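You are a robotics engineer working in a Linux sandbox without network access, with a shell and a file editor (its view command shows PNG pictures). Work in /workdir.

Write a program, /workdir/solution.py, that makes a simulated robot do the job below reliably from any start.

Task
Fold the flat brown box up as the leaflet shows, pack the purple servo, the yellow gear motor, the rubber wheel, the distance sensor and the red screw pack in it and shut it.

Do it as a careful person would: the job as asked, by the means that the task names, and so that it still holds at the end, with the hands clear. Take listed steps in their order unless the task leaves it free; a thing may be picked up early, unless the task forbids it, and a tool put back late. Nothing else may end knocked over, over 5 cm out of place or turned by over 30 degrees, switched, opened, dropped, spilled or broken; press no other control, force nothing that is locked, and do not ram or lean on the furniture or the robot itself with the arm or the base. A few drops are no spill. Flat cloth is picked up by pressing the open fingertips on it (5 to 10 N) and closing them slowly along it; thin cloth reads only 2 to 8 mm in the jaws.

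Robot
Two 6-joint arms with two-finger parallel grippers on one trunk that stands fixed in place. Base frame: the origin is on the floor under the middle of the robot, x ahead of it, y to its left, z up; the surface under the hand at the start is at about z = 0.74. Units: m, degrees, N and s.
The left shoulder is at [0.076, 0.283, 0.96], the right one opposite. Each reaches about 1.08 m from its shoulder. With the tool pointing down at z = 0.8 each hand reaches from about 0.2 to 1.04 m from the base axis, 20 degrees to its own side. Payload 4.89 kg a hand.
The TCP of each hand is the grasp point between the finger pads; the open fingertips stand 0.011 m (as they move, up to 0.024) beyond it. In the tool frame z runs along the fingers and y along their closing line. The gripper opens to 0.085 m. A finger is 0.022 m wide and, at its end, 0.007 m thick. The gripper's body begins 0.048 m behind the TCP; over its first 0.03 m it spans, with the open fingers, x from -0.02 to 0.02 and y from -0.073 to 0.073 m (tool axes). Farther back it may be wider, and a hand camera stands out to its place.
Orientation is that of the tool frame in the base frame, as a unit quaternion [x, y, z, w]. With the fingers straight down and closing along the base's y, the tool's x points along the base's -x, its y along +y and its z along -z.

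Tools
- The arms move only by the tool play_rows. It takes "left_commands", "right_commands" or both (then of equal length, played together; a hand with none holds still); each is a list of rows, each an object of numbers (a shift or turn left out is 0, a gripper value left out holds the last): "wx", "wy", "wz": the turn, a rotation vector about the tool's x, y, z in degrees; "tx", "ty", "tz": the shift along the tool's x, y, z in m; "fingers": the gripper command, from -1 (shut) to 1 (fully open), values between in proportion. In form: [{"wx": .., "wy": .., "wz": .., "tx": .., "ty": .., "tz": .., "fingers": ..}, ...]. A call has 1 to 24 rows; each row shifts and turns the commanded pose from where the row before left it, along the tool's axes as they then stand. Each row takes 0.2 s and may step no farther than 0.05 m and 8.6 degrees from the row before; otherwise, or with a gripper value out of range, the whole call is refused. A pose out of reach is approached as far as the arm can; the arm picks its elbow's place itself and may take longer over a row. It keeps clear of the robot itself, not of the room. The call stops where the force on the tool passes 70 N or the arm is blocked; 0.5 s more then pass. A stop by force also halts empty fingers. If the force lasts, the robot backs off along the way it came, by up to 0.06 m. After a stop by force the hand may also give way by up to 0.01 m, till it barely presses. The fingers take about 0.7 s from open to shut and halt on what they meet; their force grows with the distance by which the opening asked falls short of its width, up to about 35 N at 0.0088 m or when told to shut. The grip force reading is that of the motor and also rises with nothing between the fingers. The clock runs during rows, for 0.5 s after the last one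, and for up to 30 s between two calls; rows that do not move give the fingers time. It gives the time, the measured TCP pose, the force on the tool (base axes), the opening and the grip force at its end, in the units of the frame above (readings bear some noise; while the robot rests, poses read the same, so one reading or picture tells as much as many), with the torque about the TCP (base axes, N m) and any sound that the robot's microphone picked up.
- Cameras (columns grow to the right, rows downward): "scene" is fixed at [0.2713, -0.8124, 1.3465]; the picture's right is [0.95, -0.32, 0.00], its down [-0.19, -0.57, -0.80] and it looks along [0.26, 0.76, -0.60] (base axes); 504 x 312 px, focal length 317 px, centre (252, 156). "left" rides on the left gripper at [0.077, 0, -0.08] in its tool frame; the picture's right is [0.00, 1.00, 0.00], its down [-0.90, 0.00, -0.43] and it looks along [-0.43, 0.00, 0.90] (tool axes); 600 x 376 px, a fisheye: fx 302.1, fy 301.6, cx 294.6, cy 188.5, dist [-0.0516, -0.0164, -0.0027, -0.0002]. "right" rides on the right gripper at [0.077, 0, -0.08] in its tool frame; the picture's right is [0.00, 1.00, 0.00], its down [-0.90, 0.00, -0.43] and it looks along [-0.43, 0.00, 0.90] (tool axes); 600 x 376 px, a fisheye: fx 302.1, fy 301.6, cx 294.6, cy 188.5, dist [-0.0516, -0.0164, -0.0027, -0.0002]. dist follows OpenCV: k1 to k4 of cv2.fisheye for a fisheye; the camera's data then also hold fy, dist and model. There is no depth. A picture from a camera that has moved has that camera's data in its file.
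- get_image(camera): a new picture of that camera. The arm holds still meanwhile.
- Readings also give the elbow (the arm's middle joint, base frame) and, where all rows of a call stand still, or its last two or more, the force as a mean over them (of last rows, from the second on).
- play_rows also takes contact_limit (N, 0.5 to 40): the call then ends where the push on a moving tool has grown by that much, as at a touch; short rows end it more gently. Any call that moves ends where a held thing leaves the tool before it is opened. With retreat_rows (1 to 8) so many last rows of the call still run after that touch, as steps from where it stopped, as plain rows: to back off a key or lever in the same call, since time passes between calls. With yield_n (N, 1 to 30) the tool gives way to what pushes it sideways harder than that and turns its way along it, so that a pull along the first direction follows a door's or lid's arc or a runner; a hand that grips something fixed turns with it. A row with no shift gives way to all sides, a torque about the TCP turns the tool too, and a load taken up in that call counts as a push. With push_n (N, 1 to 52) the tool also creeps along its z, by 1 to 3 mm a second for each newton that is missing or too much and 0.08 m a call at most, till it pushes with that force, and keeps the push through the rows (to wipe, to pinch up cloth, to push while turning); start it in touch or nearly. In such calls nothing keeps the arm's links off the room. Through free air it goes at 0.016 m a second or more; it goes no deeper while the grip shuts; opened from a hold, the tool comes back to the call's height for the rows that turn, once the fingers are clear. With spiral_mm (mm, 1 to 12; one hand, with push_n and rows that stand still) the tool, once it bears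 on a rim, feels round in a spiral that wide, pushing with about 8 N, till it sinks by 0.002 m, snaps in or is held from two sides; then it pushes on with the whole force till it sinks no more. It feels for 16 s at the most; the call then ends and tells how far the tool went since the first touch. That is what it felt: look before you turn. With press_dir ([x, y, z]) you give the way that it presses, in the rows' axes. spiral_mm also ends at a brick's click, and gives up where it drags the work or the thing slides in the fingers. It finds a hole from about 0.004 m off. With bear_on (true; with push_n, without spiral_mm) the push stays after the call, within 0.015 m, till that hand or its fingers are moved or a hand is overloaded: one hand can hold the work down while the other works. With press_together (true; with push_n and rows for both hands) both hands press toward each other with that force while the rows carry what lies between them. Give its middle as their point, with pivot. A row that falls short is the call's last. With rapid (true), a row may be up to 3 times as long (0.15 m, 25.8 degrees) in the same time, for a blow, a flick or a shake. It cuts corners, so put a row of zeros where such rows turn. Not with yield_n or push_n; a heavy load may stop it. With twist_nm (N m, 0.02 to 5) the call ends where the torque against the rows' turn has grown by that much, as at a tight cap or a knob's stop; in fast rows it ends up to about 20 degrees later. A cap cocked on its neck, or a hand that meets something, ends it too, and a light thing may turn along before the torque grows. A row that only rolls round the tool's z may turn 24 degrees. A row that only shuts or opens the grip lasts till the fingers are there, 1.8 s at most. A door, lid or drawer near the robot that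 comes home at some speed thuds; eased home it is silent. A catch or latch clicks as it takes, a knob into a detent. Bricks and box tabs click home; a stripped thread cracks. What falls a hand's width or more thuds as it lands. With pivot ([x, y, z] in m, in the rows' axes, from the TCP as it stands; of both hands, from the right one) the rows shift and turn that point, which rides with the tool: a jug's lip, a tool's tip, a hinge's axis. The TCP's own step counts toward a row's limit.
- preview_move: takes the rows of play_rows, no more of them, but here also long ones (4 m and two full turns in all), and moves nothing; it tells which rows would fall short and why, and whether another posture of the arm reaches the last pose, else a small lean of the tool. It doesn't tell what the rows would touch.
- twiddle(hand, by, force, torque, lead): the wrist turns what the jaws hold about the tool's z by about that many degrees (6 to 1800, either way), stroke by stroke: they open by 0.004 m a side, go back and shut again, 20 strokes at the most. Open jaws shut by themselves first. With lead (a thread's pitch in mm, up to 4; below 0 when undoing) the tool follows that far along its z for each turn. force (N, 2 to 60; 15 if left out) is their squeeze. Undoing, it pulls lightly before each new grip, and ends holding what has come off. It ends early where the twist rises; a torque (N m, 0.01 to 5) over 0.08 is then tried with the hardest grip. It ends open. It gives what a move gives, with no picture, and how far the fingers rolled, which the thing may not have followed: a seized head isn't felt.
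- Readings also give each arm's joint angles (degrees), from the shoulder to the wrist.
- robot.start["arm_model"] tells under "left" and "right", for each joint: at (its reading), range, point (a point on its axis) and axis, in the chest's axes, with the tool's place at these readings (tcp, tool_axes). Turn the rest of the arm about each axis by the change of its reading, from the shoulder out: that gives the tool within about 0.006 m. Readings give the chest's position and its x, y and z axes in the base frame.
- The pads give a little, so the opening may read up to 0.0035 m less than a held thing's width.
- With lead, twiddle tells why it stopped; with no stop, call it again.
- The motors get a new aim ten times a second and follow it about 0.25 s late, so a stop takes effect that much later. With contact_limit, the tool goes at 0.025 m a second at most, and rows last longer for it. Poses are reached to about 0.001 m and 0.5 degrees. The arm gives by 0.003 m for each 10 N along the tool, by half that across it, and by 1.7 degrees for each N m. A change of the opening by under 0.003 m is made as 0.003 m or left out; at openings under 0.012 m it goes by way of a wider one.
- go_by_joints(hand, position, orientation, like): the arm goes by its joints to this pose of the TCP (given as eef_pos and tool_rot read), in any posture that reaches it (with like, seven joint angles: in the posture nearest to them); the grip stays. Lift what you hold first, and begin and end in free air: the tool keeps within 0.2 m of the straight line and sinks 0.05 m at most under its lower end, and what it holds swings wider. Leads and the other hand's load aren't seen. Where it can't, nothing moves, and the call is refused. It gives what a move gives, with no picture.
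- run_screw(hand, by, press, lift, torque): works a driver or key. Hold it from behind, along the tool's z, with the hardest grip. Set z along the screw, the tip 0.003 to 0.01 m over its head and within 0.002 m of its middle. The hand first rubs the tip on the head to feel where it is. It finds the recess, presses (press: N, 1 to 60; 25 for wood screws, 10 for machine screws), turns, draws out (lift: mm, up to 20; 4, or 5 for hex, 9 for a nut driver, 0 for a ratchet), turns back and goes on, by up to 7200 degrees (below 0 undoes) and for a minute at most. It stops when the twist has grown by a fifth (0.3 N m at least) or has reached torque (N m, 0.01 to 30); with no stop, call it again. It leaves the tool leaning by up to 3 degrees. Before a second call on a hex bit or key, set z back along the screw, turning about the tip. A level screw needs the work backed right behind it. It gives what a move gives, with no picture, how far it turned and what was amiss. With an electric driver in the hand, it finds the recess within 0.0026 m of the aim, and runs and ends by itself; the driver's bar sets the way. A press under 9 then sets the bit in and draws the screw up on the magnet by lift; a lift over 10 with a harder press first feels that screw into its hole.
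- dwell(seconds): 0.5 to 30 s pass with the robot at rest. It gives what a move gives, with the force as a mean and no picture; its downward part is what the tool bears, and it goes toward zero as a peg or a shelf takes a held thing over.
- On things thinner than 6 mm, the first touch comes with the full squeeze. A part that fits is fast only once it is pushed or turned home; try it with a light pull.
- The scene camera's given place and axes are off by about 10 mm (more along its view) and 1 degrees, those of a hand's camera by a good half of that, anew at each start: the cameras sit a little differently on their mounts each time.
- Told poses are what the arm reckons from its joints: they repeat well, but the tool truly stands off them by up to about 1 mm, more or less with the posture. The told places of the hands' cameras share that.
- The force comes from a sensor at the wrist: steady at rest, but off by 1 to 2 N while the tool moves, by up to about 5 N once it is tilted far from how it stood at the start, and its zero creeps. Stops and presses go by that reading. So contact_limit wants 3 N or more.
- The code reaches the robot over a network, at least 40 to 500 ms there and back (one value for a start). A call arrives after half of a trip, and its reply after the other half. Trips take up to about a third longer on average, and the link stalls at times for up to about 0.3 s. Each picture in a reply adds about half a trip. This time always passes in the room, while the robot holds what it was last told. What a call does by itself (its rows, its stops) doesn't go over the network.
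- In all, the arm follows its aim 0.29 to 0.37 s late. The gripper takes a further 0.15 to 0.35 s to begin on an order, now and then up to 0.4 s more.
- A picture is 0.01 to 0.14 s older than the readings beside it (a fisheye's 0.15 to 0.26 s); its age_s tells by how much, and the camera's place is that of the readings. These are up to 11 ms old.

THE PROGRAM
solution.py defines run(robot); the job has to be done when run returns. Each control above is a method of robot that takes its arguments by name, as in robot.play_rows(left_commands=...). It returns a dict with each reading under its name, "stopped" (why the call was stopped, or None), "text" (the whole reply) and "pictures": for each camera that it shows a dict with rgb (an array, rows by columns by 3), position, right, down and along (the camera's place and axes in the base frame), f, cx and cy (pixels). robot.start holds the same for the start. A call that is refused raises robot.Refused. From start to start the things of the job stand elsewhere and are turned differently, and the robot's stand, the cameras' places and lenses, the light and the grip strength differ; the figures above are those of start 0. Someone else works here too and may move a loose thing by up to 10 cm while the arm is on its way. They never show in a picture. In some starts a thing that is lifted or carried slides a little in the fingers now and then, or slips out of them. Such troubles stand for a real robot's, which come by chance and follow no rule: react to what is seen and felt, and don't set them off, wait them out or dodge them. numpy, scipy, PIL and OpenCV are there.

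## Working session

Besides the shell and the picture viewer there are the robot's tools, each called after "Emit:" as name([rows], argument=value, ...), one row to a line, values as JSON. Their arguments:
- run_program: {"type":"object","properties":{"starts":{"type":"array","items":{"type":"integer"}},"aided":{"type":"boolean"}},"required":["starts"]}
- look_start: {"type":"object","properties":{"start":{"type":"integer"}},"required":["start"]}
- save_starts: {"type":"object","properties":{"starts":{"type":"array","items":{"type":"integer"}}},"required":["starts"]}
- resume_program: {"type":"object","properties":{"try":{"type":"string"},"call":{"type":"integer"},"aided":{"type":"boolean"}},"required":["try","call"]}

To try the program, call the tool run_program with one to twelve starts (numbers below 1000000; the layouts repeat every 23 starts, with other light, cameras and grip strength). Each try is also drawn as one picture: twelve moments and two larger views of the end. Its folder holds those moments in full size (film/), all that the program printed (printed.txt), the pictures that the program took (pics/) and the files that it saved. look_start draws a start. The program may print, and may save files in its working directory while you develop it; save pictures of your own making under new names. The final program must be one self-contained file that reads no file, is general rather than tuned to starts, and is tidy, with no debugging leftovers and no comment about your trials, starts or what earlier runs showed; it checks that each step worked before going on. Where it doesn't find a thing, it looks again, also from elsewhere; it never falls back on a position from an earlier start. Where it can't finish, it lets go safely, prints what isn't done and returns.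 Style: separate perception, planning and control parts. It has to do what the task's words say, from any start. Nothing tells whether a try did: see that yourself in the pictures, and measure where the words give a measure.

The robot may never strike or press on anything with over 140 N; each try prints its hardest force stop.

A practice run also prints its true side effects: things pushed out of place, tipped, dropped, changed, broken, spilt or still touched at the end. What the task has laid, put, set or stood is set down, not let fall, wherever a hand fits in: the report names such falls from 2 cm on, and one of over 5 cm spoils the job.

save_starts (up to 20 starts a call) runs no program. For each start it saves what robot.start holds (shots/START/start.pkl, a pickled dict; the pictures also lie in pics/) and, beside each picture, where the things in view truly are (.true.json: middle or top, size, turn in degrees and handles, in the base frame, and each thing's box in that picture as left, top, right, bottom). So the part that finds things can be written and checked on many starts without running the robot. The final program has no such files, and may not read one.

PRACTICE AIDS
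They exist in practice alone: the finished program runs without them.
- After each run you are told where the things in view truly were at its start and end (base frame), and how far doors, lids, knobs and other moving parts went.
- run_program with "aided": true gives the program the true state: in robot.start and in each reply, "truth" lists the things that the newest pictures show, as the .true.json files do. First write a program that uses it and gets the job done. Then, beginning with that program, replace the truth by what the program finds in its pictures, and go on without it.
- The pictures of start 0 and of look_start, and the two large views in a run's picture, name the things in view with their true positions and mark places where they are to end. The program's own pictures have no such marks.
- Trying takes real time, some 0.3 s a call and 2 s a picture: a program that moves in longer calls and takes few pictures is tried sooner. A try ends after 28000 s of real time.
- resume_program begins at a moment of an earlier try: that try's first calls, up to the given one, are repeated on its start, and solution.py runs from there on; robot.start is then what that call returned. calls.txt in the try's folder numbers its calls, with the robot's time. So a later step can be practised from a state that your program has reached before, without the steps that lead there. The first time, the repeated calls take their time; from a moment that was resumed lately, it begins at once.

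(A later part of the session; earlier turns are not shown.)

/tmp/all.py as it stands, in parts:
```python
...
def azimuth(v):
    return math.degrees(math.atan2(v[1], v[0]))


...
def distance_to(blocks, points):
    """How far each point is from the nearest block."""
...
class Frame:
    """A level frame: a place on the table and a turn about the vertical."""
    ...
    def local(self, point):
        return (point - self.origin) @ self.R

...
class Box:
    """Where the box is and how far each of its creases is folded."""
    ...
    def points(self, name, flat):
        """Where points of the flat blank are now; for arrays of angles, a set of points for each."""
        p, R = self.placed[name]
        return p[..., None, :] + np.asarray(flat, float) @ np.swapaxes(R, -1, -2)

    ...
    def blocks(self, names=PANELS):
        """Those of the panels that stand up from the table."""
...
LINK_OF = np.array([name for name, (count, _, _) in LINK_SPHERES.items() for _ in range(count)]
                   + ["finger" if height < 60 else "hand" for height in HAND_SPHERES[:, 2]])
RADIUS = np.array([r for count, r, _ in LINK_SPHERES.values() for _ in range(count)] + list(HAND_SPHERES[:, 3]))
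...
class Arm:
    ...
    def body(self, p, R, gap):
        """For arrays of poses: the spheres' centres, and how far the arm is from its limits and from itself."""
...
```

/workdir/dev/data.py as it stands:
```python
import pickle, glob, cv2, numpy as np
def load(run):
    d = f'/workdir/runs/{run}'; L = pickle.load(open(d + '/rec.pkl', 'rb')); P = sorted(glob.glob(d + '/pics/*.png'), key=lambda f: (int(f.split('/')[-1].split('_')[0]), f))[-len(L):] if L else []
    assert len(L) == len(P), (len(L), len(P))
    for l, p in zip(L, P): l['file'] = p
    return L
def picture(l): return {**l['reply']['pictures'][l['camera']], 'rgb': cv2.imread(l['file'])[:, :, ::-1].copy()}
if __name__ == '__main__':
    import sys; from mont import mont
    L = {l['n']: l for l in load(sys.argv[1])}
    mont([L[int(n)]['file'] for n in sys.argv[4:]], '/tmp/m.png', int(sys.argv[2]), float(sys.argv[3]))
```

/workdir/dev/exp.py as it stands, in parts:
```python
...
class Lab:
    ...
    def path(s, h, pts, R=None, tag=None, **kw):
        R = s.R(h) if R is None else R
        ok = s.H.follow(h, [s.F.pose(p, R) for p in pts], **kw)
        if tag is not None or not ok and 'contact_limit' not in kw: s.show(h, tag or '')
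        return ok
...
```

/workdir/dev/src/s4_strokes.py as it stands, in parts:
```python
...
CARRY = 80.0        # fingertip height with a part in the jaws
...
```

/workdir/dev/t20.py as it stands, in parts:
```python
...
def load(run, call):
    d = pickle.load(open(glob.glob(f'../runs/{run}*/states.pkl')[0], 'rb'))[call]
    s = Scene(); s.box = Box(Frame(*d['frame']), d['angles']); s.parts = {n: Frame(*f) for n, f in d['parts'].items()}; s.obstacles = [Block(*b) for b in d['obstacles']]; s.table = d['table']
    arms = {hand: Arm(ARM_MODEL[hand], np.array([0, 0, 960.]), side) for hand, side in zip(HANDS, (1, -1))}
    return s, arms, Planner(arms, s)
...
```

```bash
cd /workdir/dev; ./lg 068_start202 480 900 200 | head -150
```

```text
  480 l 24r -106.7,140.9,130.1 F 1,1,0 g30.8 
  481 l 1r -106.6,141.0,130.1 F 1,1,0 g30.8 
  482 l 1r -106.6,141.0,130.1 F 1,1,-0 g60.8 
#483 see rubber wheel 0.8,0.5,0.0
  484 l 4r -109.2,141.1,61.8 F -0,-1,1 g60.8 
  485 l 8r -109.2,140.7,6.5 F -0,-1,1 g60.8 
  486 l 1r -109.2,140.8,6.6 F -0,-1,1 g41.9 
  487 l 4r -108.9,141.4,79.5 F 1,-1,0 g41.9 
  488 l 11r -30.0,-36.4,79.6 F 0,-0,0 g41.9 
#491 box moved 1 e0.8,1.5,-0.1
  492 l 2r -29.9,-35.7,80.7 F 1,-0,0 g41.9 
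  493 l 18r -30.3,-36.6,14.2 F 0,-0,0 g41.9 
  494 l 7r -30.5,-36.5,9.6 F 1,0,5 g41.9 
  495 l 1r -30.5,-36.5,9.6 F 1,-1,0 g50.8 
  496 l 6r -30.2,-36.0,128.8 F 1,-1,-0 g50.8 
#497 see rubber wheel 1.1,0.1,0.0
#497 1036s wheel l off 2,1 z3 yaw -146 tilt 0
  498 l 8r 202.1,97.4,129.7 F -0,-1,0 g50.8 
  499 l 1r 201.9,97.3,129.6 F 0,-2,0 g41.6 
#500 see distance sensor 1.6,0.3,-0.5
  501 l 4r 199.3,92.9,61.8 F -0,-1,0 g41.6 
  502 l 8r 199.8,93.1,8.8 F 0,-0,1 g41.6 
  503 l 1r 199.8,93.1,8.8 F 1,-0,1 g15.7 
  504 l 4r 199.7,93.1,80.0 F 0,-0,-0 g15.7 
  505 l 15r -2.8,12.7,80.6 F 2,0,1 g15.7 
#508 box moved 187 e2.2,0.6,0.2
  509 l 7r -3.0,13.1,79.8 F 1,-1,1 g15.7 
#512 box moved 182 e1.5,0.0,0.1
  513 l 7r -3.1,13.5,79.2 F 0,-0,0 g15.7 
#516 box moved 1 e2.0,0.4,0.1
  517 l 2r -3.6,12.8,79.9 F 0,-0,-0 g15.7 
  518 l 17r -3.5,12.2,25.2 F -0,-1,0 g15.7 stopped in row 17 (left hand): the force on the tool changed by as much as was asked; the commanded pose now lies on the row's line, as far along as the tool
  519 l 4r -3.9,11.5,80.9 F -0,-0,-0 g15.7 
#519 TROUBLE something is in the way
  520 l 23r 374.1,-78.9,79.6 F -0,0,1 g15.7 
  521 l 18r 373.5,-79.3,15.2 F -0,-0,2 g15.7 stopped in row 18 (left hand): the force on the tool changed by as much as was asked; the commanded pose now lies on the row's line, as far along as the to
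  522 l 1r 373.5,-79.3,15.1 F -1,0,1 g24.8 
  523 l 6r 373.5,-79.5,130.7 F 0,-1,-0 g24.8 
  525 l 17r 470.1,122.7,329.0 F 0,-0,0 g24.8 
  526 r 6r -123.0,216.1,330.6 F -2,-0,-1 g0.0 
  529 l 6r 368.7,-3.2,329.5 F 0,-1,0 g24.8 
  530 r 6r -5.3,56.0,329.3 F -2,0,-0 g0.0 
#532 box moved 3 e0.1,1.0,-0.1
  533 l 6r 478.9,-162.3,329.8 F -1,0,1 g24.8 
  534 r 6r -19.8,-105.4,330.3 F -2,0,-0 g0.0 
  537 l 15r 565.2,76.8,330.2 F 1,-0,-0 g24.8 
  538 r 11r -201.7,22.9,330.3 F -1,-0,-0 g0.0 
#540 box moved 1 e0.3,1.2,-0.0
  541 l 13r 363.5,77.6,331.2 F 1,-1,1 g24.8 
  542 r 11r -180.0,161.9,330.1 F -2,-1,-1 g0.0 
#544 box moved 0 e0.5,1.1,0.1
#544 TROUBLE the distance sensor is not to be seen
  546 l 24r 442.1,108.5,330.8 F -0,-1,0 g24.8 
  547 l 10r 471.6,121.1,330.6 F 0,-0,0 g24.8 
  548 r 17r -121.4,214.1,330.0 F -2,-0,-0 g0.0 
  551 l 6r 369.6,-5.1,329.5 F 0,0,1 g24.8 
  552 r 6r -4.4,53.8,330.8 F -2,0,-0 g0.0 
#554 box moved 1 e0.2,1.0,-0.1
  555 l 6r 478.9,-161.7,330.3 F -0,1,0 g24.8 
  556 r 6r -19.3,-105.9,329.5 F -2,0,-0 g0.0 
  559 l 15r 565.6,76.9,330.2 F 0,0,-0 g24.8 
  560 r 11r -201.5,23.9,329.2 F -1,0,-1 g0.0 
#562 box moved 0 e0.3,1.0,-0.0
  563 l 13r 362.3,77.7,329.4 F 1,-1,0 g24.8 
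  564 r 11r -180.8,162.3,330.2 F -2,-0,-0 g0.0 
#566 box moved 0 e0.5,0.9,0.0
#566 TROUBLE the distance sensor is not to be seen
  568 l 24r 441.7,109.0,329.6 F 1,-1,0 g24.8 
  569 l 10r 471.9,120.6,329.5 F -0,-1,0 g24.8 
  570 r 17r -121.6,213.7,330.0 F -2,-0,-0 g0.0 
  573 l 6r 369.1,-4.2,329.8 F -0,0,-0 g24.8 
  574 r 6r -4.8,54.3,329.5 F -2,0,-0 g0.0 
#576 box moved 1 e0.2,1.2,-0.2
  577 l 17r 379.2,-82.0,129.6 F 1,-0,0 g24.8 
  578 r 10r -278.1,256.7,329.2 F -2,-0,-0 g0.0 
  579 l 1r 379.1,-82.2,129.7 F 0,-1,1 g41.6 
#580 see distance sensor 1.5,0.7,-1.0
  581 l 4r 376.3,-81.0,62.0 F 1,-0,1 g41.6 
  582 l 8r 376.1,-81.0,8.9 F 1,-0,0 g41.6 
  583 l 1r 376.1,-81.0,8.9 F 1,-1,0 g15.7 
  584 l 4r 376.6,-80.9,80.3 F 0,-0,0 g15.7 
  585 l 23r -3.4,11.5,80.3 F 0,-0,-0 g15.7 
#588 box moved 3 e1.6,0.7,0.1
  589 l 2r -2.9,12.5,80.4 F 0,-1,0 g15.7 
  590 l 17r -3.1,12.6,15.9 F 1,-0,1 g15.7 
  591 l 7r -3.4,12.3,12.1 F 0,0,2 g15.7 stopped in row 7 (left hand): the force on the tool changed by as much as was asked; the commanded pose now lies on the row's line, as far along as the tool got
  592 l 1r -3.4,12.3,12.1 F 0,-0,0 g24.8 
  593 l 6r -3.2,12.4,129.6 F 0,-0,-0 g24.8 
#594 see distance sensor -0.4,1.1,-0.5
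#594 1227s sensor l off 1,2 z3 yaw -178 tilt 0
  595 l 21r 749.4,96.6,330.4 F -0,-0,1 g24.8 
  596 r 22r 465.5,-29.8,127.7 F -2,-0,-0 g0.0 
  597 r 1r 465.4,-30.0,127.6 F -2,0,-0 g53.6 
#598 see red screw pack 2.2,-0.4,0.0
  599 r 4r 465.1,-30.1,61.6 F -2,-0,0 g53.6 
  600 r 8r 465.6,-30.1,8.3 F -2,-0,-0 g53.6 
  601 r 1r 465.6,-30.0,8.5 F -2,0,-0 g34.0 
  602 r 4r 465.5,-30.0,80.5 F -2,0,-1 g34.0 
  603 r 24r -6.5,38.3,79.0 F -1,-0,-0 g34.0 
  604 r 3r -46.1,43.5,79.0 F -1,0,-1 g34.0 
#607 box moved 1 e0.8,-0.1,0.1
  608 r 2r -45.9,40.8,79.7 F -1,0,-1 g34.0 
  609 r 17r -45.4,40.9,16.0 F -2,-0,-0 g34.0 
  610 r 7r -45.7,40.6,12.7 F -2,-1,0 g34.0 stopped in row 7 (right hand): the force on the tool changed by as much as was asked; the commanded pose now lies on the row's line, as far along as the tool
  611 r 1r -45.6,40.6,12.9 F -1,-1,0 g42.8 
  612 r 6r -45.5,41.3,130.0 F -1,-0,-0 g42.8 
#613 see red screw pack 1.8,0.6,0.0
#613 1269s pack r off -0,-1 z3 yaw 1 tilt 0
#613 TROUBLE the arms have no room for it
  615 l 9r 471.0,122.2,329.8 F 1,0,0 g24.8 
  616 r 15r -121.9,215.3,331.0 F -2,-0,-1 g42.8 
  619 l 6r 369.7,-4.8,330.4 F -0,-0,1 g24.8 
  620 r 6r -5.1,55.4,329.1 F -2,0,-0 g42.8 
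#622 box moved 6 e0.1,0.9,-0.1
#622 TROUBLE the arms have no room for it
  624 l 6r 469.9,124.4,329.7 F -0,-1,1 g24.8 
  625 r 6r -123.5,209.9,330.5 F -1,-0,0 g42.8 
  628 l 6r 371.6,-2.5,329.6 F 1,-0,0 g24.8 
  629 r 6r -5.2,52.0,330.1 F -2,0,-0 g42.8 
#631 box moved 0 e0.0,0.9,-0.0
#631 TROUBLE the arms have no room for it
  633 l 6r 470.3,123.7,330.8 F -0,-1,0 g24.8 
  634 r 6r -123.9,210.3,329.8 F -2,-1,0 g42.8 
  637 l 6r 371.6,-2.8,329.4 F 0,-1,0 g24.8 
  638 r 6r -5.5,51.5,330.1 F -2,0,0 g42.8 
#640 box moved 0 e0.2,1.0,-0.0
#640 TROUBLE the arms have no room for it
  642 l 6r 470.4,123.5,329.3 F 1,-0,-0 g24.8 
  643 r 6r -124.2,210.1,329.6 F -2,-1,-1 g42.8 
  646 l 6r 371.6,-2.9,330.8 F 1,-0,0 g24.8 
  647 r 6r -5.7,51.9,329.3 F -2,0,-0 g42.8 
#649 box moved 0 e0.1,0.9,-0.1
#649 TROUBLE the arms have no room for it
  650 l 11r 749.9,103.8,331.5 F -0,-0,0 g24.8 
  651 r 10r -278.2,253.8,329.9 F -2,-0,-0 g42.8 
```

```bash
cd /workdir/dev; export OMP_NUM_THREADS=1; cat > /tmp/q.py <<'E'
import pickle, numpy as np
L=pickle.load(open('/workdir/runs/068_start202/rec.pkl','rb'))
last={}
for e in L:
    for t in e['reply'].get('truth',[]):
        c=np.array(t['centre'])*1000
        if t['name'] in ('flat box','box') or 'box' in t['name'] and 'leaf' not in t['name']:
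            if 480<e['n']<530: print(e['n'], t['name'], c.round(0), t['yaw'])
print({t['name'] for e in L for t in e['reply'].get('truth',[])})
E
python3 /tmp/q.py; sed -n 500,520p /workdir/runs/068_start202/calls.txt | cut -c1-150; cat stub.py | head -60; grep -h "box moved" /workdir/runs/06[28]*/log.txt | awk '$4>15' | head -30
```

```text
500 1041.0 s get_image
501 1043.0 s play_rows
502 1046.2 s play_rows
503 1048.4 s play_rows
504 1050.1 s play_rows
505 1054.0 s play_rows
506 1054.2 s get_image
507 1054.5 s get_image
508 1054.8 s get_image
509 1058.0 s play_rows
510 1058.2 s get_image
511 1058.5 s get_image
512 1058.8 s get_image
513 1061.8 s play_rows
514 1062.0 s get_image
515 1062.3 s get_image
516 1062.6 s get_image
517 1064.4 s play_rows
518 1068.4 s play_rows
519 1070.1 s play_rows
520 1075.6 s play_rows
# dev: truth-fed eyes
def short(n):
    n = n[15:].replace('left', 'far').replace('right', 'near').replace('lid wing', 'wing').replace('lid flap', 'flap')
    return n
def leaflet_block(F):
    return Block(F.point([0, -96.5 + 67.4, 132.5]), F.R @ turn(X, 63), np.array([210, 148.5, 2.]))
def truth_frame(T):
    P, Q = [], []
    for n, t in T.items():
        if n == 'flat brown box': P.append((0, 0)); Q.append(t['centre'][:2])
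        if short(n) in ('far side', 'near side', 'front wall', 'back wall'): P.append(PANELS[short(n)].hinge); Q.append(t['pivot'][:2])
    if 'flat brown box' not in T: return None
    yaw = T['flat brown box']['yaw']; P = np.array(P, float); Q = np.array(Q) * 1000
    f = lambda x: np.r_[(P @ turn(Z, x[2])[:2, :2].T + x[:2] - Q).ravel(), wrap(x[2] + 180 - yaw)]
    x = least_squares(f, [*Q[0], yaw - 180]).x
    return Frame(x[0], x[1], wrap(x[2]))
def truth_angles(T):
    A = {short(n): t['now'] for n, t in T.items() if n.startswith('flat') and 'now' in t}
    f, l, F = T.get('flat brown box lid flap'), T.get('flat brown box lid'), truth_frame(T)
    if f and F and f.get('seen', 0) > (l or {}).get('seen', -1):
        w = T.get('flat brown box back wall'); fresh = w and w.get('seen', 0) >= f.get('seen', 0) - 3
        def res(x):
            B = Box(F).folded({'back wall': x[0], 'lid': x[1]})
            return np.r_[B.points('flap', [0, -302.7, 1.5])[0] - np.array(f['pivot']) * 1000, (1 if fresh else .01) * (x[0] - A.get('back wall', 0))]
        A['back wall'], A['lid'] = least_squares(res, [A.get('back wall', 0), 30]).x
    return A
def truth_part(t): return Frame(t['centre'][0] * 1000, t['centre'][1] * 1000, t['yaw'], t['foot_top_z'][0] * 1000 - TABLE)
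#522 box moved 21 e-0.2,-1.3,-0.2
#603 box moved 17 e1.2,0.8,0.2
#621 box moved 18 e1.1,-0.5,0.1
#117 box moved 29 e0.3,-1.1,-0.1
#545 box moved 17 e-0.3,-1.6,0.0
#539 box moved 17 e0.4,-2.1,0.1
#543 box moved 16 e1.1,-1.4,-0.1
#600 box moved 18 e0.9,0.4,0.3
#531 box moved 17 e0.1,-0.9,0.1
#545 box moved 18 e-0.4,0.1,0.2
#628 box moved 20 e-0.0,0.1,0.0
#508 box moved 187 e2.2,0.6,0.2
#512 box moved 182 e1.5,0.0,0.1Traceback (most recent call last):
  File "/tmp/q.py", line 6, in <module>
    c=np.array(t['centre'])*1000
               ~^^^^^^^^^^
KeyError: 'centre'
```

```bash
cd /workdir/dev; export OMP_NUM_THREADS=1; cat > /tmp/q.py <<'E'
import pickle, numpy as np
L=pickle.load(open('/workdir/runs/068_start202/rec.pkl','rb'))
for e in L:
    for t in e['reply'].get('truth',[]):
        if t['name']=='flat brown box' and 480<e['n']<545: print(e['n'], (np.array(t['centre'])*1000).round(0), t['yaw'], {h:np.round(e['poses'][h][0]) for h in e['poses']})
E
python3 /tmp/q.py; ls /workdir/runs/068_start202/ /workdir/runs/068_start202/film; cat /workdir/runs/068_start202/printed.txt | tail -30
```

```text
483 [563. -74. 741.] -134.0 {'left': array([387., -51., 870.]), 'right': array([ 401., -560., 1070.])}
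489 [563. -74. 741.] -134.0 {'left': array([ 569., -118.,  820.]), 'right': array([ 401., -561., 1070.])}
490 [563. -74. 741.] -134.0 {'left': array([ 569., -118.,  820.]), 'right': array([ 401., -561., 1070.])}
491 [563. -74. 741.] -134.0 {'left': array([ 569., -118.,  820.]), 'right': array([ 401., -561., 1070.])}
497 [563. -74. 741.] -134.0 {'left': array([ 568., -119.,  869.]), 'right': array([ 401., -560., 1070.])}
500 [563. -74. 741.] -134.0 {'left': array([632., 141., 870.]), 'right': array([ 401., -561., 1070.])}
506 [ 570. -169.  741.] -107.0 {'left': array([551., -65., 821.]), 'right': array([ 401., -560., 1070.])}
507 [ 570. -169.  741.] -107.0 {'left': array([551., -65., 821.]), 'right': array([ 401., -560., 1070.])}
508 [ 570. -169.  741.] -107.0 {'left': array([551., -65., 821.]), 'right': array([ 401., -560., 1070.])}
510 [ 615. -247.  741.] -81.0 {'left': array([ 556., -165.,  820.]), 'right': array([ 401., -560., 1070.])}
511 [ 615. -247.  741.] -81.0 {'left': array([ 556., -165.,  820.]), 'right': array([ 401., -560., 1070.])}
512 [ 615. -247.  741.] -81.0 {'left': array([ 556., -165.,  820.]), 'right': array([ 401., -560., 1070.])}
514 [ 615. -247.  741.] -81.0 {'left': array([ 602., -251.,  819.]), 'right': array([ 401., -561., 1070.])}
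515 [ 615. -247.  741.] -81.0 {'left': array([ 602., -251.,  819.]), 'right': array([ 401., -561., 1070.])}
516 [ 615. -247.  741.] -81.0 {'left': array([ 602., -251.,  819.]), 'right': array([ 401., -561., 1070.])}
524 [ 614. -247.  741.] -81.0 {'left': array([634., 136., 871.]), 'right': array([ 401., -560., 1070.])}
527 [ 614. -247.  741.] -81.0 {'left': array([ 419.,  200., 1069.]), 'right': array([ 420., -400., 1071.])}
528 [ 614. -247.  741.] -81.0 {'left': array([ 419.,  200., 1069.]), 'right': array([ 420., -400., 1071.])}
531 [ 614. -247.  741.] -81.0 {'left': array([ 559.,  120., 1070.]), 'right': array([ 559., -259., 1069.])}
532 [ 614. -247.  741.] -81.0 {'left': array([ 559.,  120., 1070.]), 'right': array([ 559., -259., 1069.])}
535 [ 614. -247.  741.] -81.0 {'left': array([ 700.,  251., 1070.]), 'right': array([ 720., -251., 1070.])}
536 [ 614. -247.  741.] -81.0 {'left': array([ 700.,  251., 1070.]), 'right': array([ 720., -251., 1070.])}
539 [ 614. -247.  741.] -81.0 {'left': array([ 451.,  300., 1070.]), 'right': array([ 621., -450., 1070.])}
540 [ 614. -247.  741.] -81.0 {'left': array([ 451.,  300., 1070.]), 'right': array([ 621., -450., 1070.])}
543 [ 614. -247.  741.] -81.0 {'left': array([ 480.,  100., 1071.]), 'right': array([ 480., -450., 1070.])}
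544 [ 614. -247.  741.] -81.0 {'left': array([ 480.,  100., 1071.]), 'right': array([ 480., -450., 1070.])}
/workdir/runs/068_start202/:
calls.txt
film
film.png
log.txt
pics
printed.txt
rec.pkl
solution.py
states.pkl

/workdir/runs/068_start202/film:
00_0s.png
01_103s.png
02_220s.png
03_429s.png
04_563s.png
05_725s.png
06_818s.png
07_935s.png
08_1054s.png
09_1125s.png
10_1269s.png
11_1328s.png
#37 76s @651,-154,77 e0.4,0.6,-0.1 leaf 938,18,872 notruth ser 2,1,-3 mot 1,-2,2 whe -0,-2,0 sen -2,-3,-0 pac 2,-1,0
#297 drag left (-25, 40, 0)
#384 drag left (25, 40, -20)
#422 drag left (50, 0, -10)
#462 see purple servo -5.9,-0.4,0.0
#508 box moved 187 e2.2,0.6,0.2
#512 box moved 182 e1.5,0.0,0.1
#519 TROUBLE something is in the way
#544 TROUBLE the distance sensor is not to be seen
#566 TROUBLE the distance sensor is not to be seen
#613 TROUBLE the arms have no room for it
#622 TROUBLE the arms have no room for it
#631 TROUBLE the arms have no room for it
#640 TROUBLE the arms have no room for it
#649 TROUBLE the arms have no room for it
Not done, as the arms have no room for it: shut the lid
calls 651 sim 1328s real 1265s cpu 95s
```

```bash
cd /workdir/dev; export OMP_NUM_THREADS=1; cat t20.py | head -30; cat > /tmp/q.py <<'E'
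import sys; sys.path.insert(0,'/workdir/dev')
exec(open('/workdir/dev/t20.py').read().split("if __name__")[0])
import pickle
L=pickle.load(open('/workdir/runs/068_start202/rec.pkl','rb'))
S=pickle.load(open('/workdir/runs/068_start202/states.pkl','rb'))
print(sorted(S))
print({k:round(v) for k,v in S[497]['angles'].items()})
for e in L:
    if e['n'] in (497,500,506,510,514):
        print(e['n'], e['poses']['left'][0].round(), e['poses']['left'][1].round(2).tolist())
        T={t['name']:t for t in e['reply']['truth']}
        print({n[15:]:t['now'] for n,t in T.items() if 'now' in t})
E
python3 /tmp/q.py; python3 data.py 068_start202 3 1 506 507 510 511 514 515 2>&1 | tail -3
```

```text
import pickle, glob, sys
exec(''.join(open(f).read() for f in sorted(glob.glob('src/s*.py'))) + open('model0.py').read())
np.set_printoptions(suppress=True, linewidth=200, precision=1)
def load(run, call):
    d = pickle.load(open(glob.glob(f'../runs/{run}*/states.pkl')[0], 'rb'))[call]
    s = Scene(); s.box = Box(Frame(*d['frame']), d['angles']); s.parts = {n: Frame(*f) for n, f in d['parts'].items()}; s.obstacles = [Block(*b) for b in d['obstacles']]; s.table = d['table']
    arms = {hand: Arm(ARM_MODEL[hand], np.array([0, 0, 960.]), side) for hand, side in zip(HANDS, (1, -1))}
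    return s, arms, Planner(arms, s)
if __name__ == '__main__':
    s, arms, P = load('062_start148', 34)
    task = crease_task('far side', 53.5, 42, 172, (76, 82), (0, 25, -25, 55, -55))
    cost, hand, st, aid = P.pair(task, s.box); print(cost, hand, aid.legs, aid.cost)
    for dz in (0, -7, -20):
        p, R = s.box.frame.pose(aid.legs[0][0]); c, room = arms[other(hand)].body(p + dz * Z, R, 0)
        i, j = OWN_PAIRS; d = length(c[i] - c[j]) - RADIUS[i] - RADIUS[j]; k = np.argsort(d)[:4]
        print(dz, room, [(LINK_OF[i[m]], LINK_OF[j[m]], round(d[m])) for m in k])
    for n in list(LINK_SPHERES) + ['hand']: print(n, c[LINK_OF == n][[0, -1]].round().tolist())
    c2 = arms[hand].body(*s.box.frame.pose(raised(st.legs[0][0], 130)), 0)[0]
    D = length(c[:, None] - c2) - RADIUS[:, None] - RADIUS; a, b = np.unravel_index(D.argmin(), D.shape); print(D.min(), LINK_OF[a], LINK_OF[b])
[37, 61, 85, 104, 123, 142, 162, 186, 209, 242, 262, 281, 322, 345, 368, 406, 444, 462, 479, 497, 594, 613]
{'floor': 0, 'front wall': 90, 'wall top': 90, 'inner wall': 90, 'back wall': 35, 'lid': 31, 'flap': 46, 'far side': 90, 'far wing': 87, 'far front ear': 90, 'far back ear': 89, 'near side': 90, 'near wing': 89, 'near front ear': 90, 'near back ear': 89}
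497 [ 568. -119.  869.] [[0.69, 0.72, -0.0], [0.72, -0.69, -0.0], [-0.0, -0.0, -1.0]]
{'right lid wing': 90.1, 'right back ear': 87.3, 'lid': 29.5, 'right side': 89.4, 'wall top': 84.7, 'back wall': 35.8, 'left back ear': 88.6, 'left lid wing': 88.5, 'lid flap': 50.7}
500 [632. 141. 870.] [[0.57, 0.82, 0.0], [0.82, -0.57, -0.0], [-0.0, 0.01, -1.0]]
{'left front ear': 89.6, 'left side': 88.9, 'wall top': 84.7, 'front wall': 89.5, 'inner wall': 94.5, 'left back ear': 88.6, 'left lid wing': 88.5, 'back wall': 35.8, 'right side': 89.4}
506 [551. -65. 821.] [[-0.72, 0.69, -0.01], [0.69, 0.72, -0.0], [0.0, -0.01, -1.0]]
{'left side': 88.9, 'left front ear': 89.6, 'wall top': 84.7, 'inner wall': 94.4, 'front wall': 89.5, 'left back ear': 88.6, 'left lid wing': 88.5, 'right side': 89.4, 'back wall': 35.5}
510 [ 556. -165.  820.] [[-0.96, 0.29, 0.01], [0.29, 0.96, 0.0], [-0.01, 0.01, -1.0]]
{'left side': 88.9, 'left front ear': 89.6, 'wall top': 84.7, 'inner wall': 94.4, 'front wall': 89.5, 'left back ear': 88.6, 'left lid wing': 88.5, 'right side': 89.4, 'back wall': 34.4}
514 [ 602. -251.  819.] [[-0.99, -0.15, -0.01], [-0.15, 0.99, -0.0], [0.01, -0.0, -1.0]]
{'wall top': 84.8, 'inner wall': 94.4, 'front wall': 89.5, 'right side': 89.4, 'left side': 88.9, 'left front ear': 89.6, 'right back ear': 87.2, 'left back ear': 88.6, 'back wall': 34.4}
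```

View /tmp/m.png

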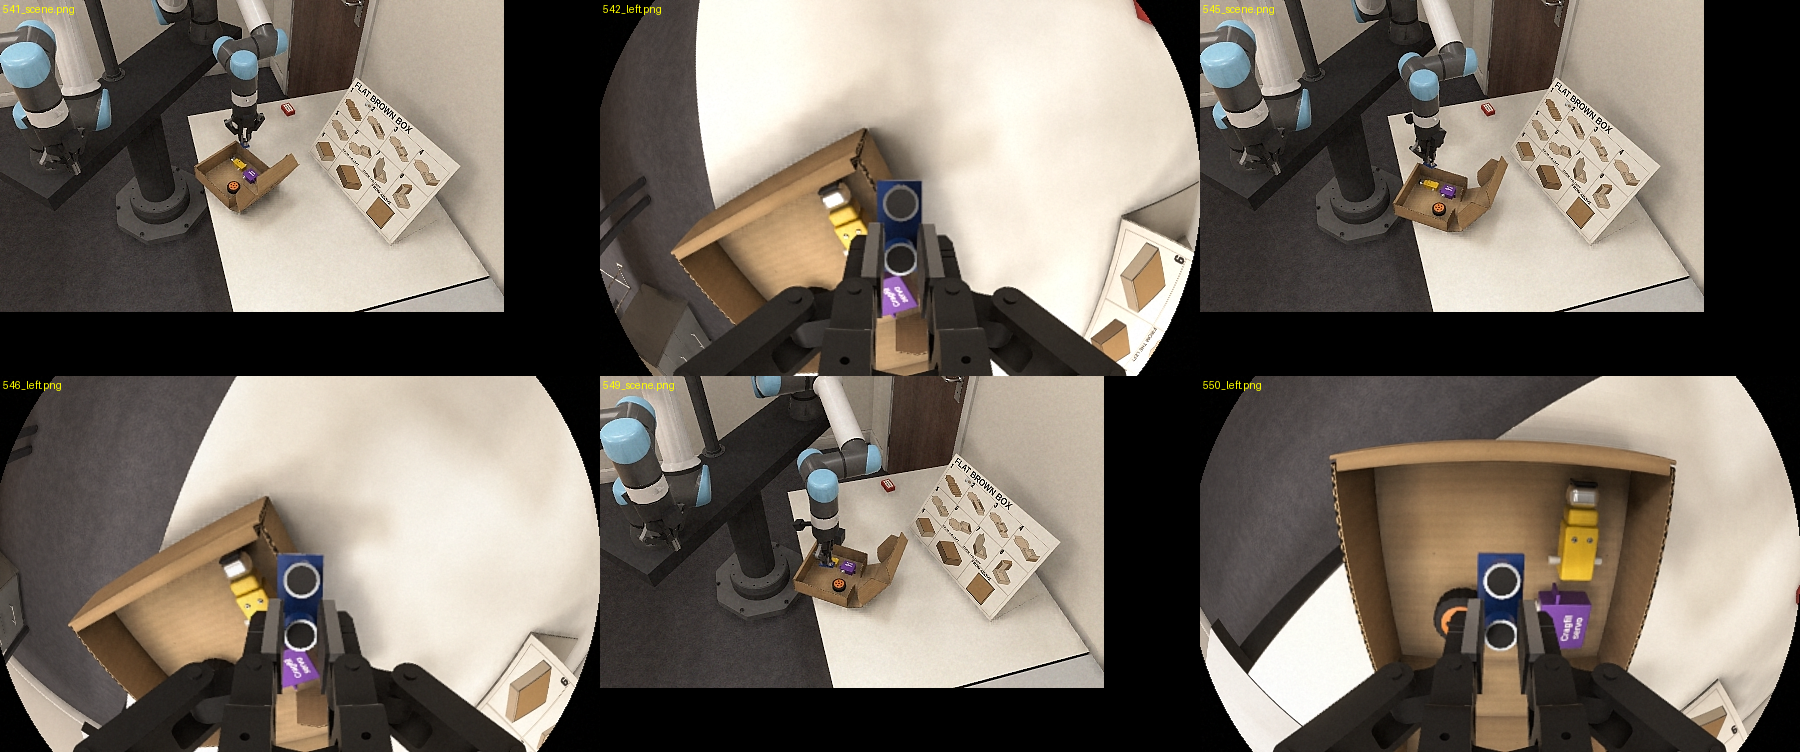

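```bash
cd /workdir/dev; export OMP_NUM_THREADS=1; cat > /tmp/q.py <<'E'
import sys; sys.path.insert(0,'/workdir/dev')
exec(open('/workdir/dev/t20.py').read().split("if __name__")[0])
L={e['n']:e for e in pickle.load(open('/workdir/runs/068_start202/rec.pkl','rb'))}
s,arms,P=load('068_start202',497)
print(s.box.frame.origin, s.box.frame.angle)
for fr,n in ((s.box.frame,506),(Frame(570,-169,73),506),(Frame(570,-169,73),510),(Frame(615,-247,99),510),(Frame(615,-247,99),514)):
    b=Box(fr,s.box.angles)
    p,R=L[n]['poses']['left']
    c,_=arms['left'].body(p,R,16)
    out=[]
    for name in ('lid','flap','far wing','near wing','back wall'):
        d=distance_to(b.blocks([name]),c)-RADIUS; k=d.argmin(); out.append((name,LINK_OF[k],k,round(d[k])))
    print(n, fr.local(p), azimuth(R[:,0])-fr.angle, out)
print(b.frame.local(b.points('flap',[[0,-302,0],[0,-348,0]])))
E
python3 /tmp/q.py
```

```text
[562.5 -72.  740. ] 46.223792506938516
506 [-2.8 12.7 80.6] 90.08755829590862 [('lid', np.str_('finger'), np.int64(47), 142), ('flap', np.str_('hand'), np.int64(39), 134), ('far wing', np.str_('finger'), np.int64(47), 123), ('near wing', np.str_('finger'), np.int64(52), 119), ('back wall', np.str_('finger'), np.int64(47), 121)]
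506 [93.8 48.1 80.6] 63.31135080284713 [('lid', np.str_('finger'), np.int64(47), 172), ('flap', np.str_('hand'), np.int64(39), 172), ('far wing', np.str_('finger'), np.int64(47), 130), ('near wing', np.str_('hand'), np.int64(39), 205), ('back wall', np.str_('finger'), np.int64(47), 146)]
510 [-0.6 14.  79.8] 89.86337108483997 [('lid', np.str_('finger'), np.int64(47), 143), ('flap', np.str_('hand'), np.int64(39), 137), ('far wing', np.str_('finger'), np.int64(47), 123), ('near wing', np.str_('finger'), np.int64(52), 121), ('back wall', np.str_('finger'), np.int64(52), 122)]
510 [89.7 45.1 79.8] 63.86337108483997 [('lid', np.str_('finger'), np.int64(47), 169), ('flap', np.str_('hand'), np.int64(39), 171), ('far wing', np.str_('finger'), np.int64(47), 127), ('near wing', np.str_('hand'), np.int64(39), 201), ('back wall', np.str_('finger'), np.int64(47), 143)]
514 [-1.5 13.9 79.2] -270.16823346484756 [('lid', np.str_('finger'), np.int64(47), 142), ('flap', np.str_('hand'), np.int64(39), 134), ('far wing', np.str_('finger'), np.int64(47), 123), ('near wing', np.str_('finger'), np.int64(52), 120), ('back wall', np.str_('finger'), np.int64(47), 121)]
[[   0.  -198.   180.8]
 [   0.  -180.8  223.5]]
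```

```bash
cd /workdir/dev; export OMP_NUM_THREADS=1; cat > /tmp/q.py <<'E'
import pickle, numpy as np, glob
for f in sorted(glob.glob('/workdir/runs/0[56]*/rec.pkl')):
    L=pickle.load(open(f,'rb')); last={}
    if len(L)<60: continue
    out=[]
    for e in L:
        for t in e['reply'].get('truth',[]):
            n=t['name']
            if 'centre' not in t or (n.startswith('flat') and n!='flat brown box'): continue
            c=np.array(t['centre'])*1000
            if n in last:
                c0,y0,n0=last[n]; d=np.linalg.norm((c-c0)[:2]); dy=(t['yaw']-y0+180)%360-180
                if d>24 and abs(c[2]-c0[2])<1.5: out.append(f"   {n} #{n0}->{e['n']} t={e['reply'].get('t',0):.0f} {e['label']} d={d:.0f} dy={dy:.0f}")
            last[n]=(c,t['yaw'],e['n'])
    print(f.split('/')[-2], len(L)); print('\n'.join(out)) if out else None
E
python3 /tmp/q.py; grep -H "^#.*drag" /workdir/runs/06[28]*/printed.txt | sed 's/.*runs.//; s/.printed.txt//'
```

```text
062_start145:#325 drag left (25, 40, 0)
062_start149:#393 drag left (25, 0, 10)
068_start150:#325 drag left (50, 40, 0)
068_start153:#370 drag left (50, 40, 0)
068_start154:#99 drag left (-25, 0, 0)
068_start155:#292 drag left (25, 0, 0)
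068_start155:#334 drag left (0, 80, 0)
068_start171:#75 drag left (50, -40, 0)
068_start171:#181 drag left (-50, 0, 0)
068_start171:#414 drag left (25, 80, 0)
068_start202:#297 drag left (-25, 40, 0)
068_start202:#384 drag left (25, 40, -20)
068_start202:#422 drag left (50, 0, -10)Traceback (most recent call last):
  File "/tmp/q.py", line 14, in <module>
    last[n]=(c,t['yaw'],e['n'])
               ~^^^^^^^
KeyError: 'yaw'
```

```bash
cd /workdir/dev; export OMP_NUM_THREADS=1; sed -i "s/t\['yaw'\]/t.get('yaw',0)/g" /tmp/q.py; python3 /tmp/q.py
```

```text
053_start40 99
053_start42 85
   flat brown box #65->72 t=0 ns d=50 dy=0
054_start29 144
054_start32 164
   flat brown box #282->289 t=0 nbe d=25 dy=0
   flat brown box #321->328 t=0 fw d=25 dy=0
054_start35 146
   flat brown box #336->343 t=0 fw d=49 dy=0
054_start40 160
   flat brown box #394->401 t=0 fw d=123 dy=0
054_start42 155
   flat brown box #63->70 t=0 ns d=49 dy=0
   flat brown box #360->367 t=0 fw d=95 dy=0
056_start139 80
   flat brown box #237->244 t=0 wt d=24 dy=0
056_start140 168
056_start141 157
   flat brown box #325->332 t=0 fw d=86 dy=0
056_start142 138
   flat brown box #95->102 t=0 ns d=40 dy=1
056_start143 179
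056_start156 74
062_start144 144
062_start145 150
   flat brown box #316->323 t=0 fw d=47 dy=0
062_start146 100
062_start147 162
062_start149 178
   flat brown box #384->391 t=0 fw d=25 dy=10
   purple servo #487->492 t=0 l d=95 dy=0
062_start165 156
   flat brown box #96->109 t=0 ffe d=28 dy=0
062_start179 104
068_start150 150
   flat brown box #316->323 t=0 fw d=64 dy=0
068_start151 173
068_start152 151
068_start153 171
   flat brown box #361->368 t=0 fw d=65 dy=0
   red screw pack #539->544 t=0 l d=99 dy=24
068_start154 150
   flat brown box #90->97 t=0 ns d=25 dy=-1
068_start155 156
   flat brown box #283->290 t=0 nbe d=25 dy=0
   flat brown box #325->332 t=0 fw d=81 dy=0
068_start171 174
   flat brown box #66->73 t=0 fs d=65 dy=0
   flat brown box #172->179 t=0 ns d=50 dy=0
   flat brown box #405->412 t=0 fw d=86 dy=0
068_start202 210
   flat brown box #288->295 t=0 nbe d=49 dy=-1
   flat brown box #375->382 t=0 f d=49 dy=-20
   flat brown box #413->420 t=0 l d=50 dy=-10
   flat brown box #500->506 t=0 l d=95 dy=27
   purple servo #500->506 t=0 l d=71 dy=26
   yellow gear motor #500->506 t=0 l d=99 dy=26
   rubber wheel #500->506 t=0 l d=92 dy=26
   flat brown box #508->510 t=0 l d=90 dy=26
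   purple servo #508->510 t=0 l d=66 dy=27
   yellow gear motor #508->510 t=0 l d=94 dy=26
   rubber wheel #508->510 t=0 l d=86 dy=27
   distance sensor #508->510 t=0 l d=100 dy=26
   distance sensor #512->514 t=0 l d=96 dy=25
```

```bash
cd /workdir/dev; export OMP_NUM_THREADS=1; cat > /tmp/q2.py <<'E'
import pickle, numpy as np, glob
L=pickle.load(open('/workdir/runs/068_start202/rec.pkl','rb'))
for e in L:
    for t in e['reply'].get('truth',[]):
        if t['name']=='distance sensor' and e['n'] in (500,506,510,514,524,580,586,587): print(e['n'], e['poses']['left'][0].round(1), {k:v for k,v in t.items() if k not in('name','box','seen')})
print()
for f in sorted(glob.glob('/workdir/runs/0[56]*/rec.pkl')):
    L=pickle.load(open(f,'rb')); out={}
    for e in L:
        for t in e['reply'].get('truth',[]):
            if t['name'].split()[0] in ('purple','yellow','rubber','distance','red') and t['foot_top_z'][1]>0.785:
                out[t['name'].split()[-1]]=(round(t['foot_top_z'][0]*1000-740), t.get('tilt'))
    if out: print(f.split('/')[-2], out)
E
python3 /tmp/q2.py
```

```text
500 [631.9 141.1 869.6] {'centre': [0.634, 0.138, 0.749], 'size': [0.046, 0.022, 0.018], 'yaw': -124.0, 'tilt': 0, 'foot_top_z': [0.74, 0.758]}
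506 [551.4 -65.2 820.6] {'centre': [0.552, -0.066, 0.81], 'size': [0.046, 0.022, 0.018], 'yaw': -43.0, 'tilt': 23, 'foot_top_z': [0.792, 0.827]}
510 [ 556.5 -165.4  819.8] {'centre': [0.556, -0.166, 0.81], 'size': [0.046, 0.022, 0.018], 'yaw': -17.0, 'tilt': 18, 'foot_top_z': [0.794, 0.826]}
514 [ 601.5 -250.6  819.2] {'centre': [0.6, -0.251, 0.81], 'size': [0.046, 0.022, 0.018], 'yaw': 8.0, 'tilt': 14, 'foot_top_z': [0.795, 0.824]}
524 [634.2 136.2 870.7] {'centre': [0.636, 0.139, 0.749], 'size': [0.046, 0.022, 0.018], 'yaw': -125.0, 'tilt': 0, 'foot_top_z': [0.74, 0.758]}
580 [636.6 140.1 869.7] {'centre': [0.636, 0.139, 0.749], 'size': [0.046, 0.022, 0.018], 'yaw': -125.0, 'tilt': 0, 'foot_top_z': [0.74, 0.758]}
586 [ 601.5 -252.2  820.3] {'centre': [0.6, -0.253, 0.82], 'size': [0.046, 0.022, 0.018], 'yaw': 10.0, 'tilt': 0, 'foot_top_z': [0.811, 0.83]}
587 [ 601.5 -252.2  820.3] {'centre': [0.6, -0.253, 0.82], 'size': [0.046, 0.022, 0.018], 'yaw': 10.0, 'tilt': 0, 'foot_top_z': [0.811, 0.83]}

056_start140 {'servo': (72, 1), 'motor': (71, 0), 'wheel': (72, 1), 'sensor': (70, 0), 'pack': (70, 0)}
056_start141 {'servo': (72, 0), 'motor': (70, 0), 'wheel': (73, 0), 'sensor': (70, 1), 'pack': (72, 0)}
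056_start143 {'servo': (72, 0), 'motor': (70, 1), 'wheel': (74, 0), 'sensor': (71, 1), 'pack': (72, 0)}
062_start144 {'servo': (72, 0), 'motor': (72, 0), 'wheel': (73, 0), 'sensor': (71, 0), 'pack': (70, 0)}
062_start145 {'servo': (71, 1), 'motor': (71, 0), 'wheel': (72, 0), 'sensor': (72, 1), 'pack': (72, 1)}
062_start147 {'servo': (73, 0), 'motor': (70, 0), 'wheel': (72, 0), 'sensor': (71, 0), 'pack': (72, 0)}
062_start149 {'servo': (72, 0), 'motor': (72, 0), 'wheel': (74, 0), 'sensor': (70, 0), 'pack': (71, 0)}
062_start165 {'servo': (70, 2), 'motor': (65, 1), 'wheel': (73, 0), 'sensor': (67, 3), 'pack': (72, 0)}
068_start150 {'servo': (73, 0), 'motor': (68, 0), 'wheel': (74, 1), 'sensor': (70, 0), 'pack': (72, 1)}
068_start151 {'servo': (72, 0), 'motor': (72, 1), 'wheel': (73, 0), 'sensor': (72, 1), 'pack': (71, 0)}
068_start152 {'servo': (72, 0), 'motor': (71, 0), 'wheel': (72, 0), 'sensor': (68, 1), 'pack': (71, 0)}
068_start153 {'servo': (72, 0), 'motor': (71, 0), 'wheel': (72, 0), 'sensor': (70, 0), 'pack': (72, 0)}
068_start154 {'servo': (71, 0), 'motor': (71, 0), 'wheel': (73, 0), 'sensor': (72, 0), 'pack': (71, 0)}
068_start155 {'servo': (72, 0), 'motor': (71, 1), 'wheel': (73, 1), 'sensor': (71, 0), 'pack': (71, 1)}
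068_start171 {'servo': (72, 0), 'motor': (71, 0), 'wheel': (72, 0), 'sensor': (71, 1), 'pack': (69, 0)}
068_start202 {'servo': (68, 1), 'motor': (71, 0), 'wheel': (73, 0), 'sensor': (71, 0), 'pack': (70, 1)}
```

```bash
cd /workdir/dev; export OMP_NUM_THREADS=1
grep -n -B7 -A3 "passed 70\|over 70\|force on the tool pass\|N limit" ../runs/068_start171/log.txt | cut -c1-330 | head -60; grep -h "stopped" ../runs/06[28]*/log.txt | sed 's/.*stopped/stopped/' | sed 's/[0-9]\+/N/g' | cut -c1-110 | sort | uniq -c
```

```text
66-  84 l 10rP 51.0,-0.7,6.7 F -12,8,45 g0.0 
67-  85 l 4rP 51.0,-0.6,6.6 F -0,-1,43 g0.0 
68-  86 r 4r -158.1,0.9,62.7 F -0,-1,-0 g0.0 
69-  87 r 8r -157.6,1.1,7.2 F -0,-0,-0 g0.0 
70-  88 r 2r -157.8,1.6,2.4 F -1,-0,-0 g0.0 
71-  89 r 9r -158.0,0.8,0.2 F -2,0,2 g0.0 
72-  90 r 3r -157.9,0.8,0.2 F -0,-1,5 g0.0 
73:  91 r 8r -153.3,1.0,-0.1 F -0,-1,1 g0.0 stopped in row 4 (right hand): the force on the tool passed its limit at 70 N (the readings are from after the stop); the commanded pose is now the measured one
74-  92 r 3r -158.8,0.0,36.5 F -0,-0,-1 g0.0 
75-  93 r 6r -157.4,0.4,2.2 F -0,-0,-0 g0.0 
76-  94 r 9r -157.2,0.5,0.1 F -2,-1,6 g0.0 
--
99-  118 l 10rP 50.5,-0.3,6.8 F -10,9,46 g0.0 
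100-  119 l 4rP 50.5,-0.2,6.7 F -3,-1,45 g0.0 
101-  120 r 4r -159.0,0.7,62.7 F -0,-0,-0 g0.0 
102-  121 r 8r -158.7,0.0,7.6 F -0,0,-1 g0.0 
103-  122 r 2r -158.4,0.6,2.6 F -0,-0,-1 g0.0 
104-  123 r 9r -158.6,0.6,0.0 F -0,-0,1 g0.0 
105-  124 r 3r -158.6,0.6,0.0 F -2,-1,6 g0.0 
106:  125 r 8r -153.7,0.7,0.0 F -1,0,1 g0.0 stopped in row 5 (right hand): the force on the tool passed its limit at 70 N (the readings are from after the stop); the commanded pose is now the measured one
107-  126 r 3r -157.6,-0.0,36.1 F -0,0,-1 g0.0 
108-  127 r 6r -157.6,0.0,1.9 F -1,0,-0 g0.0 
109-  128 r 9r -157.7,-0.1,-0.2 F -1,-1,6 g0.0 
     29 stopped in row N (left hand): the force on the tool changed by as much as was asked; the commanded pose now li
     12 stopped in row N (left hand): the held thing left the tool; the commanded pose is now the measured one
      3 stopped in row N (right hand): the arm was blocked (arm near the robot's body); the commanded pose is now the 
      4 stopped in row N (right hand): the force on the tool changed by as much as was asked; the commanded pose now l
      8 stopped in row N (right hand): the force on the tool passed its limit at N N (the readings are from after the 
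```

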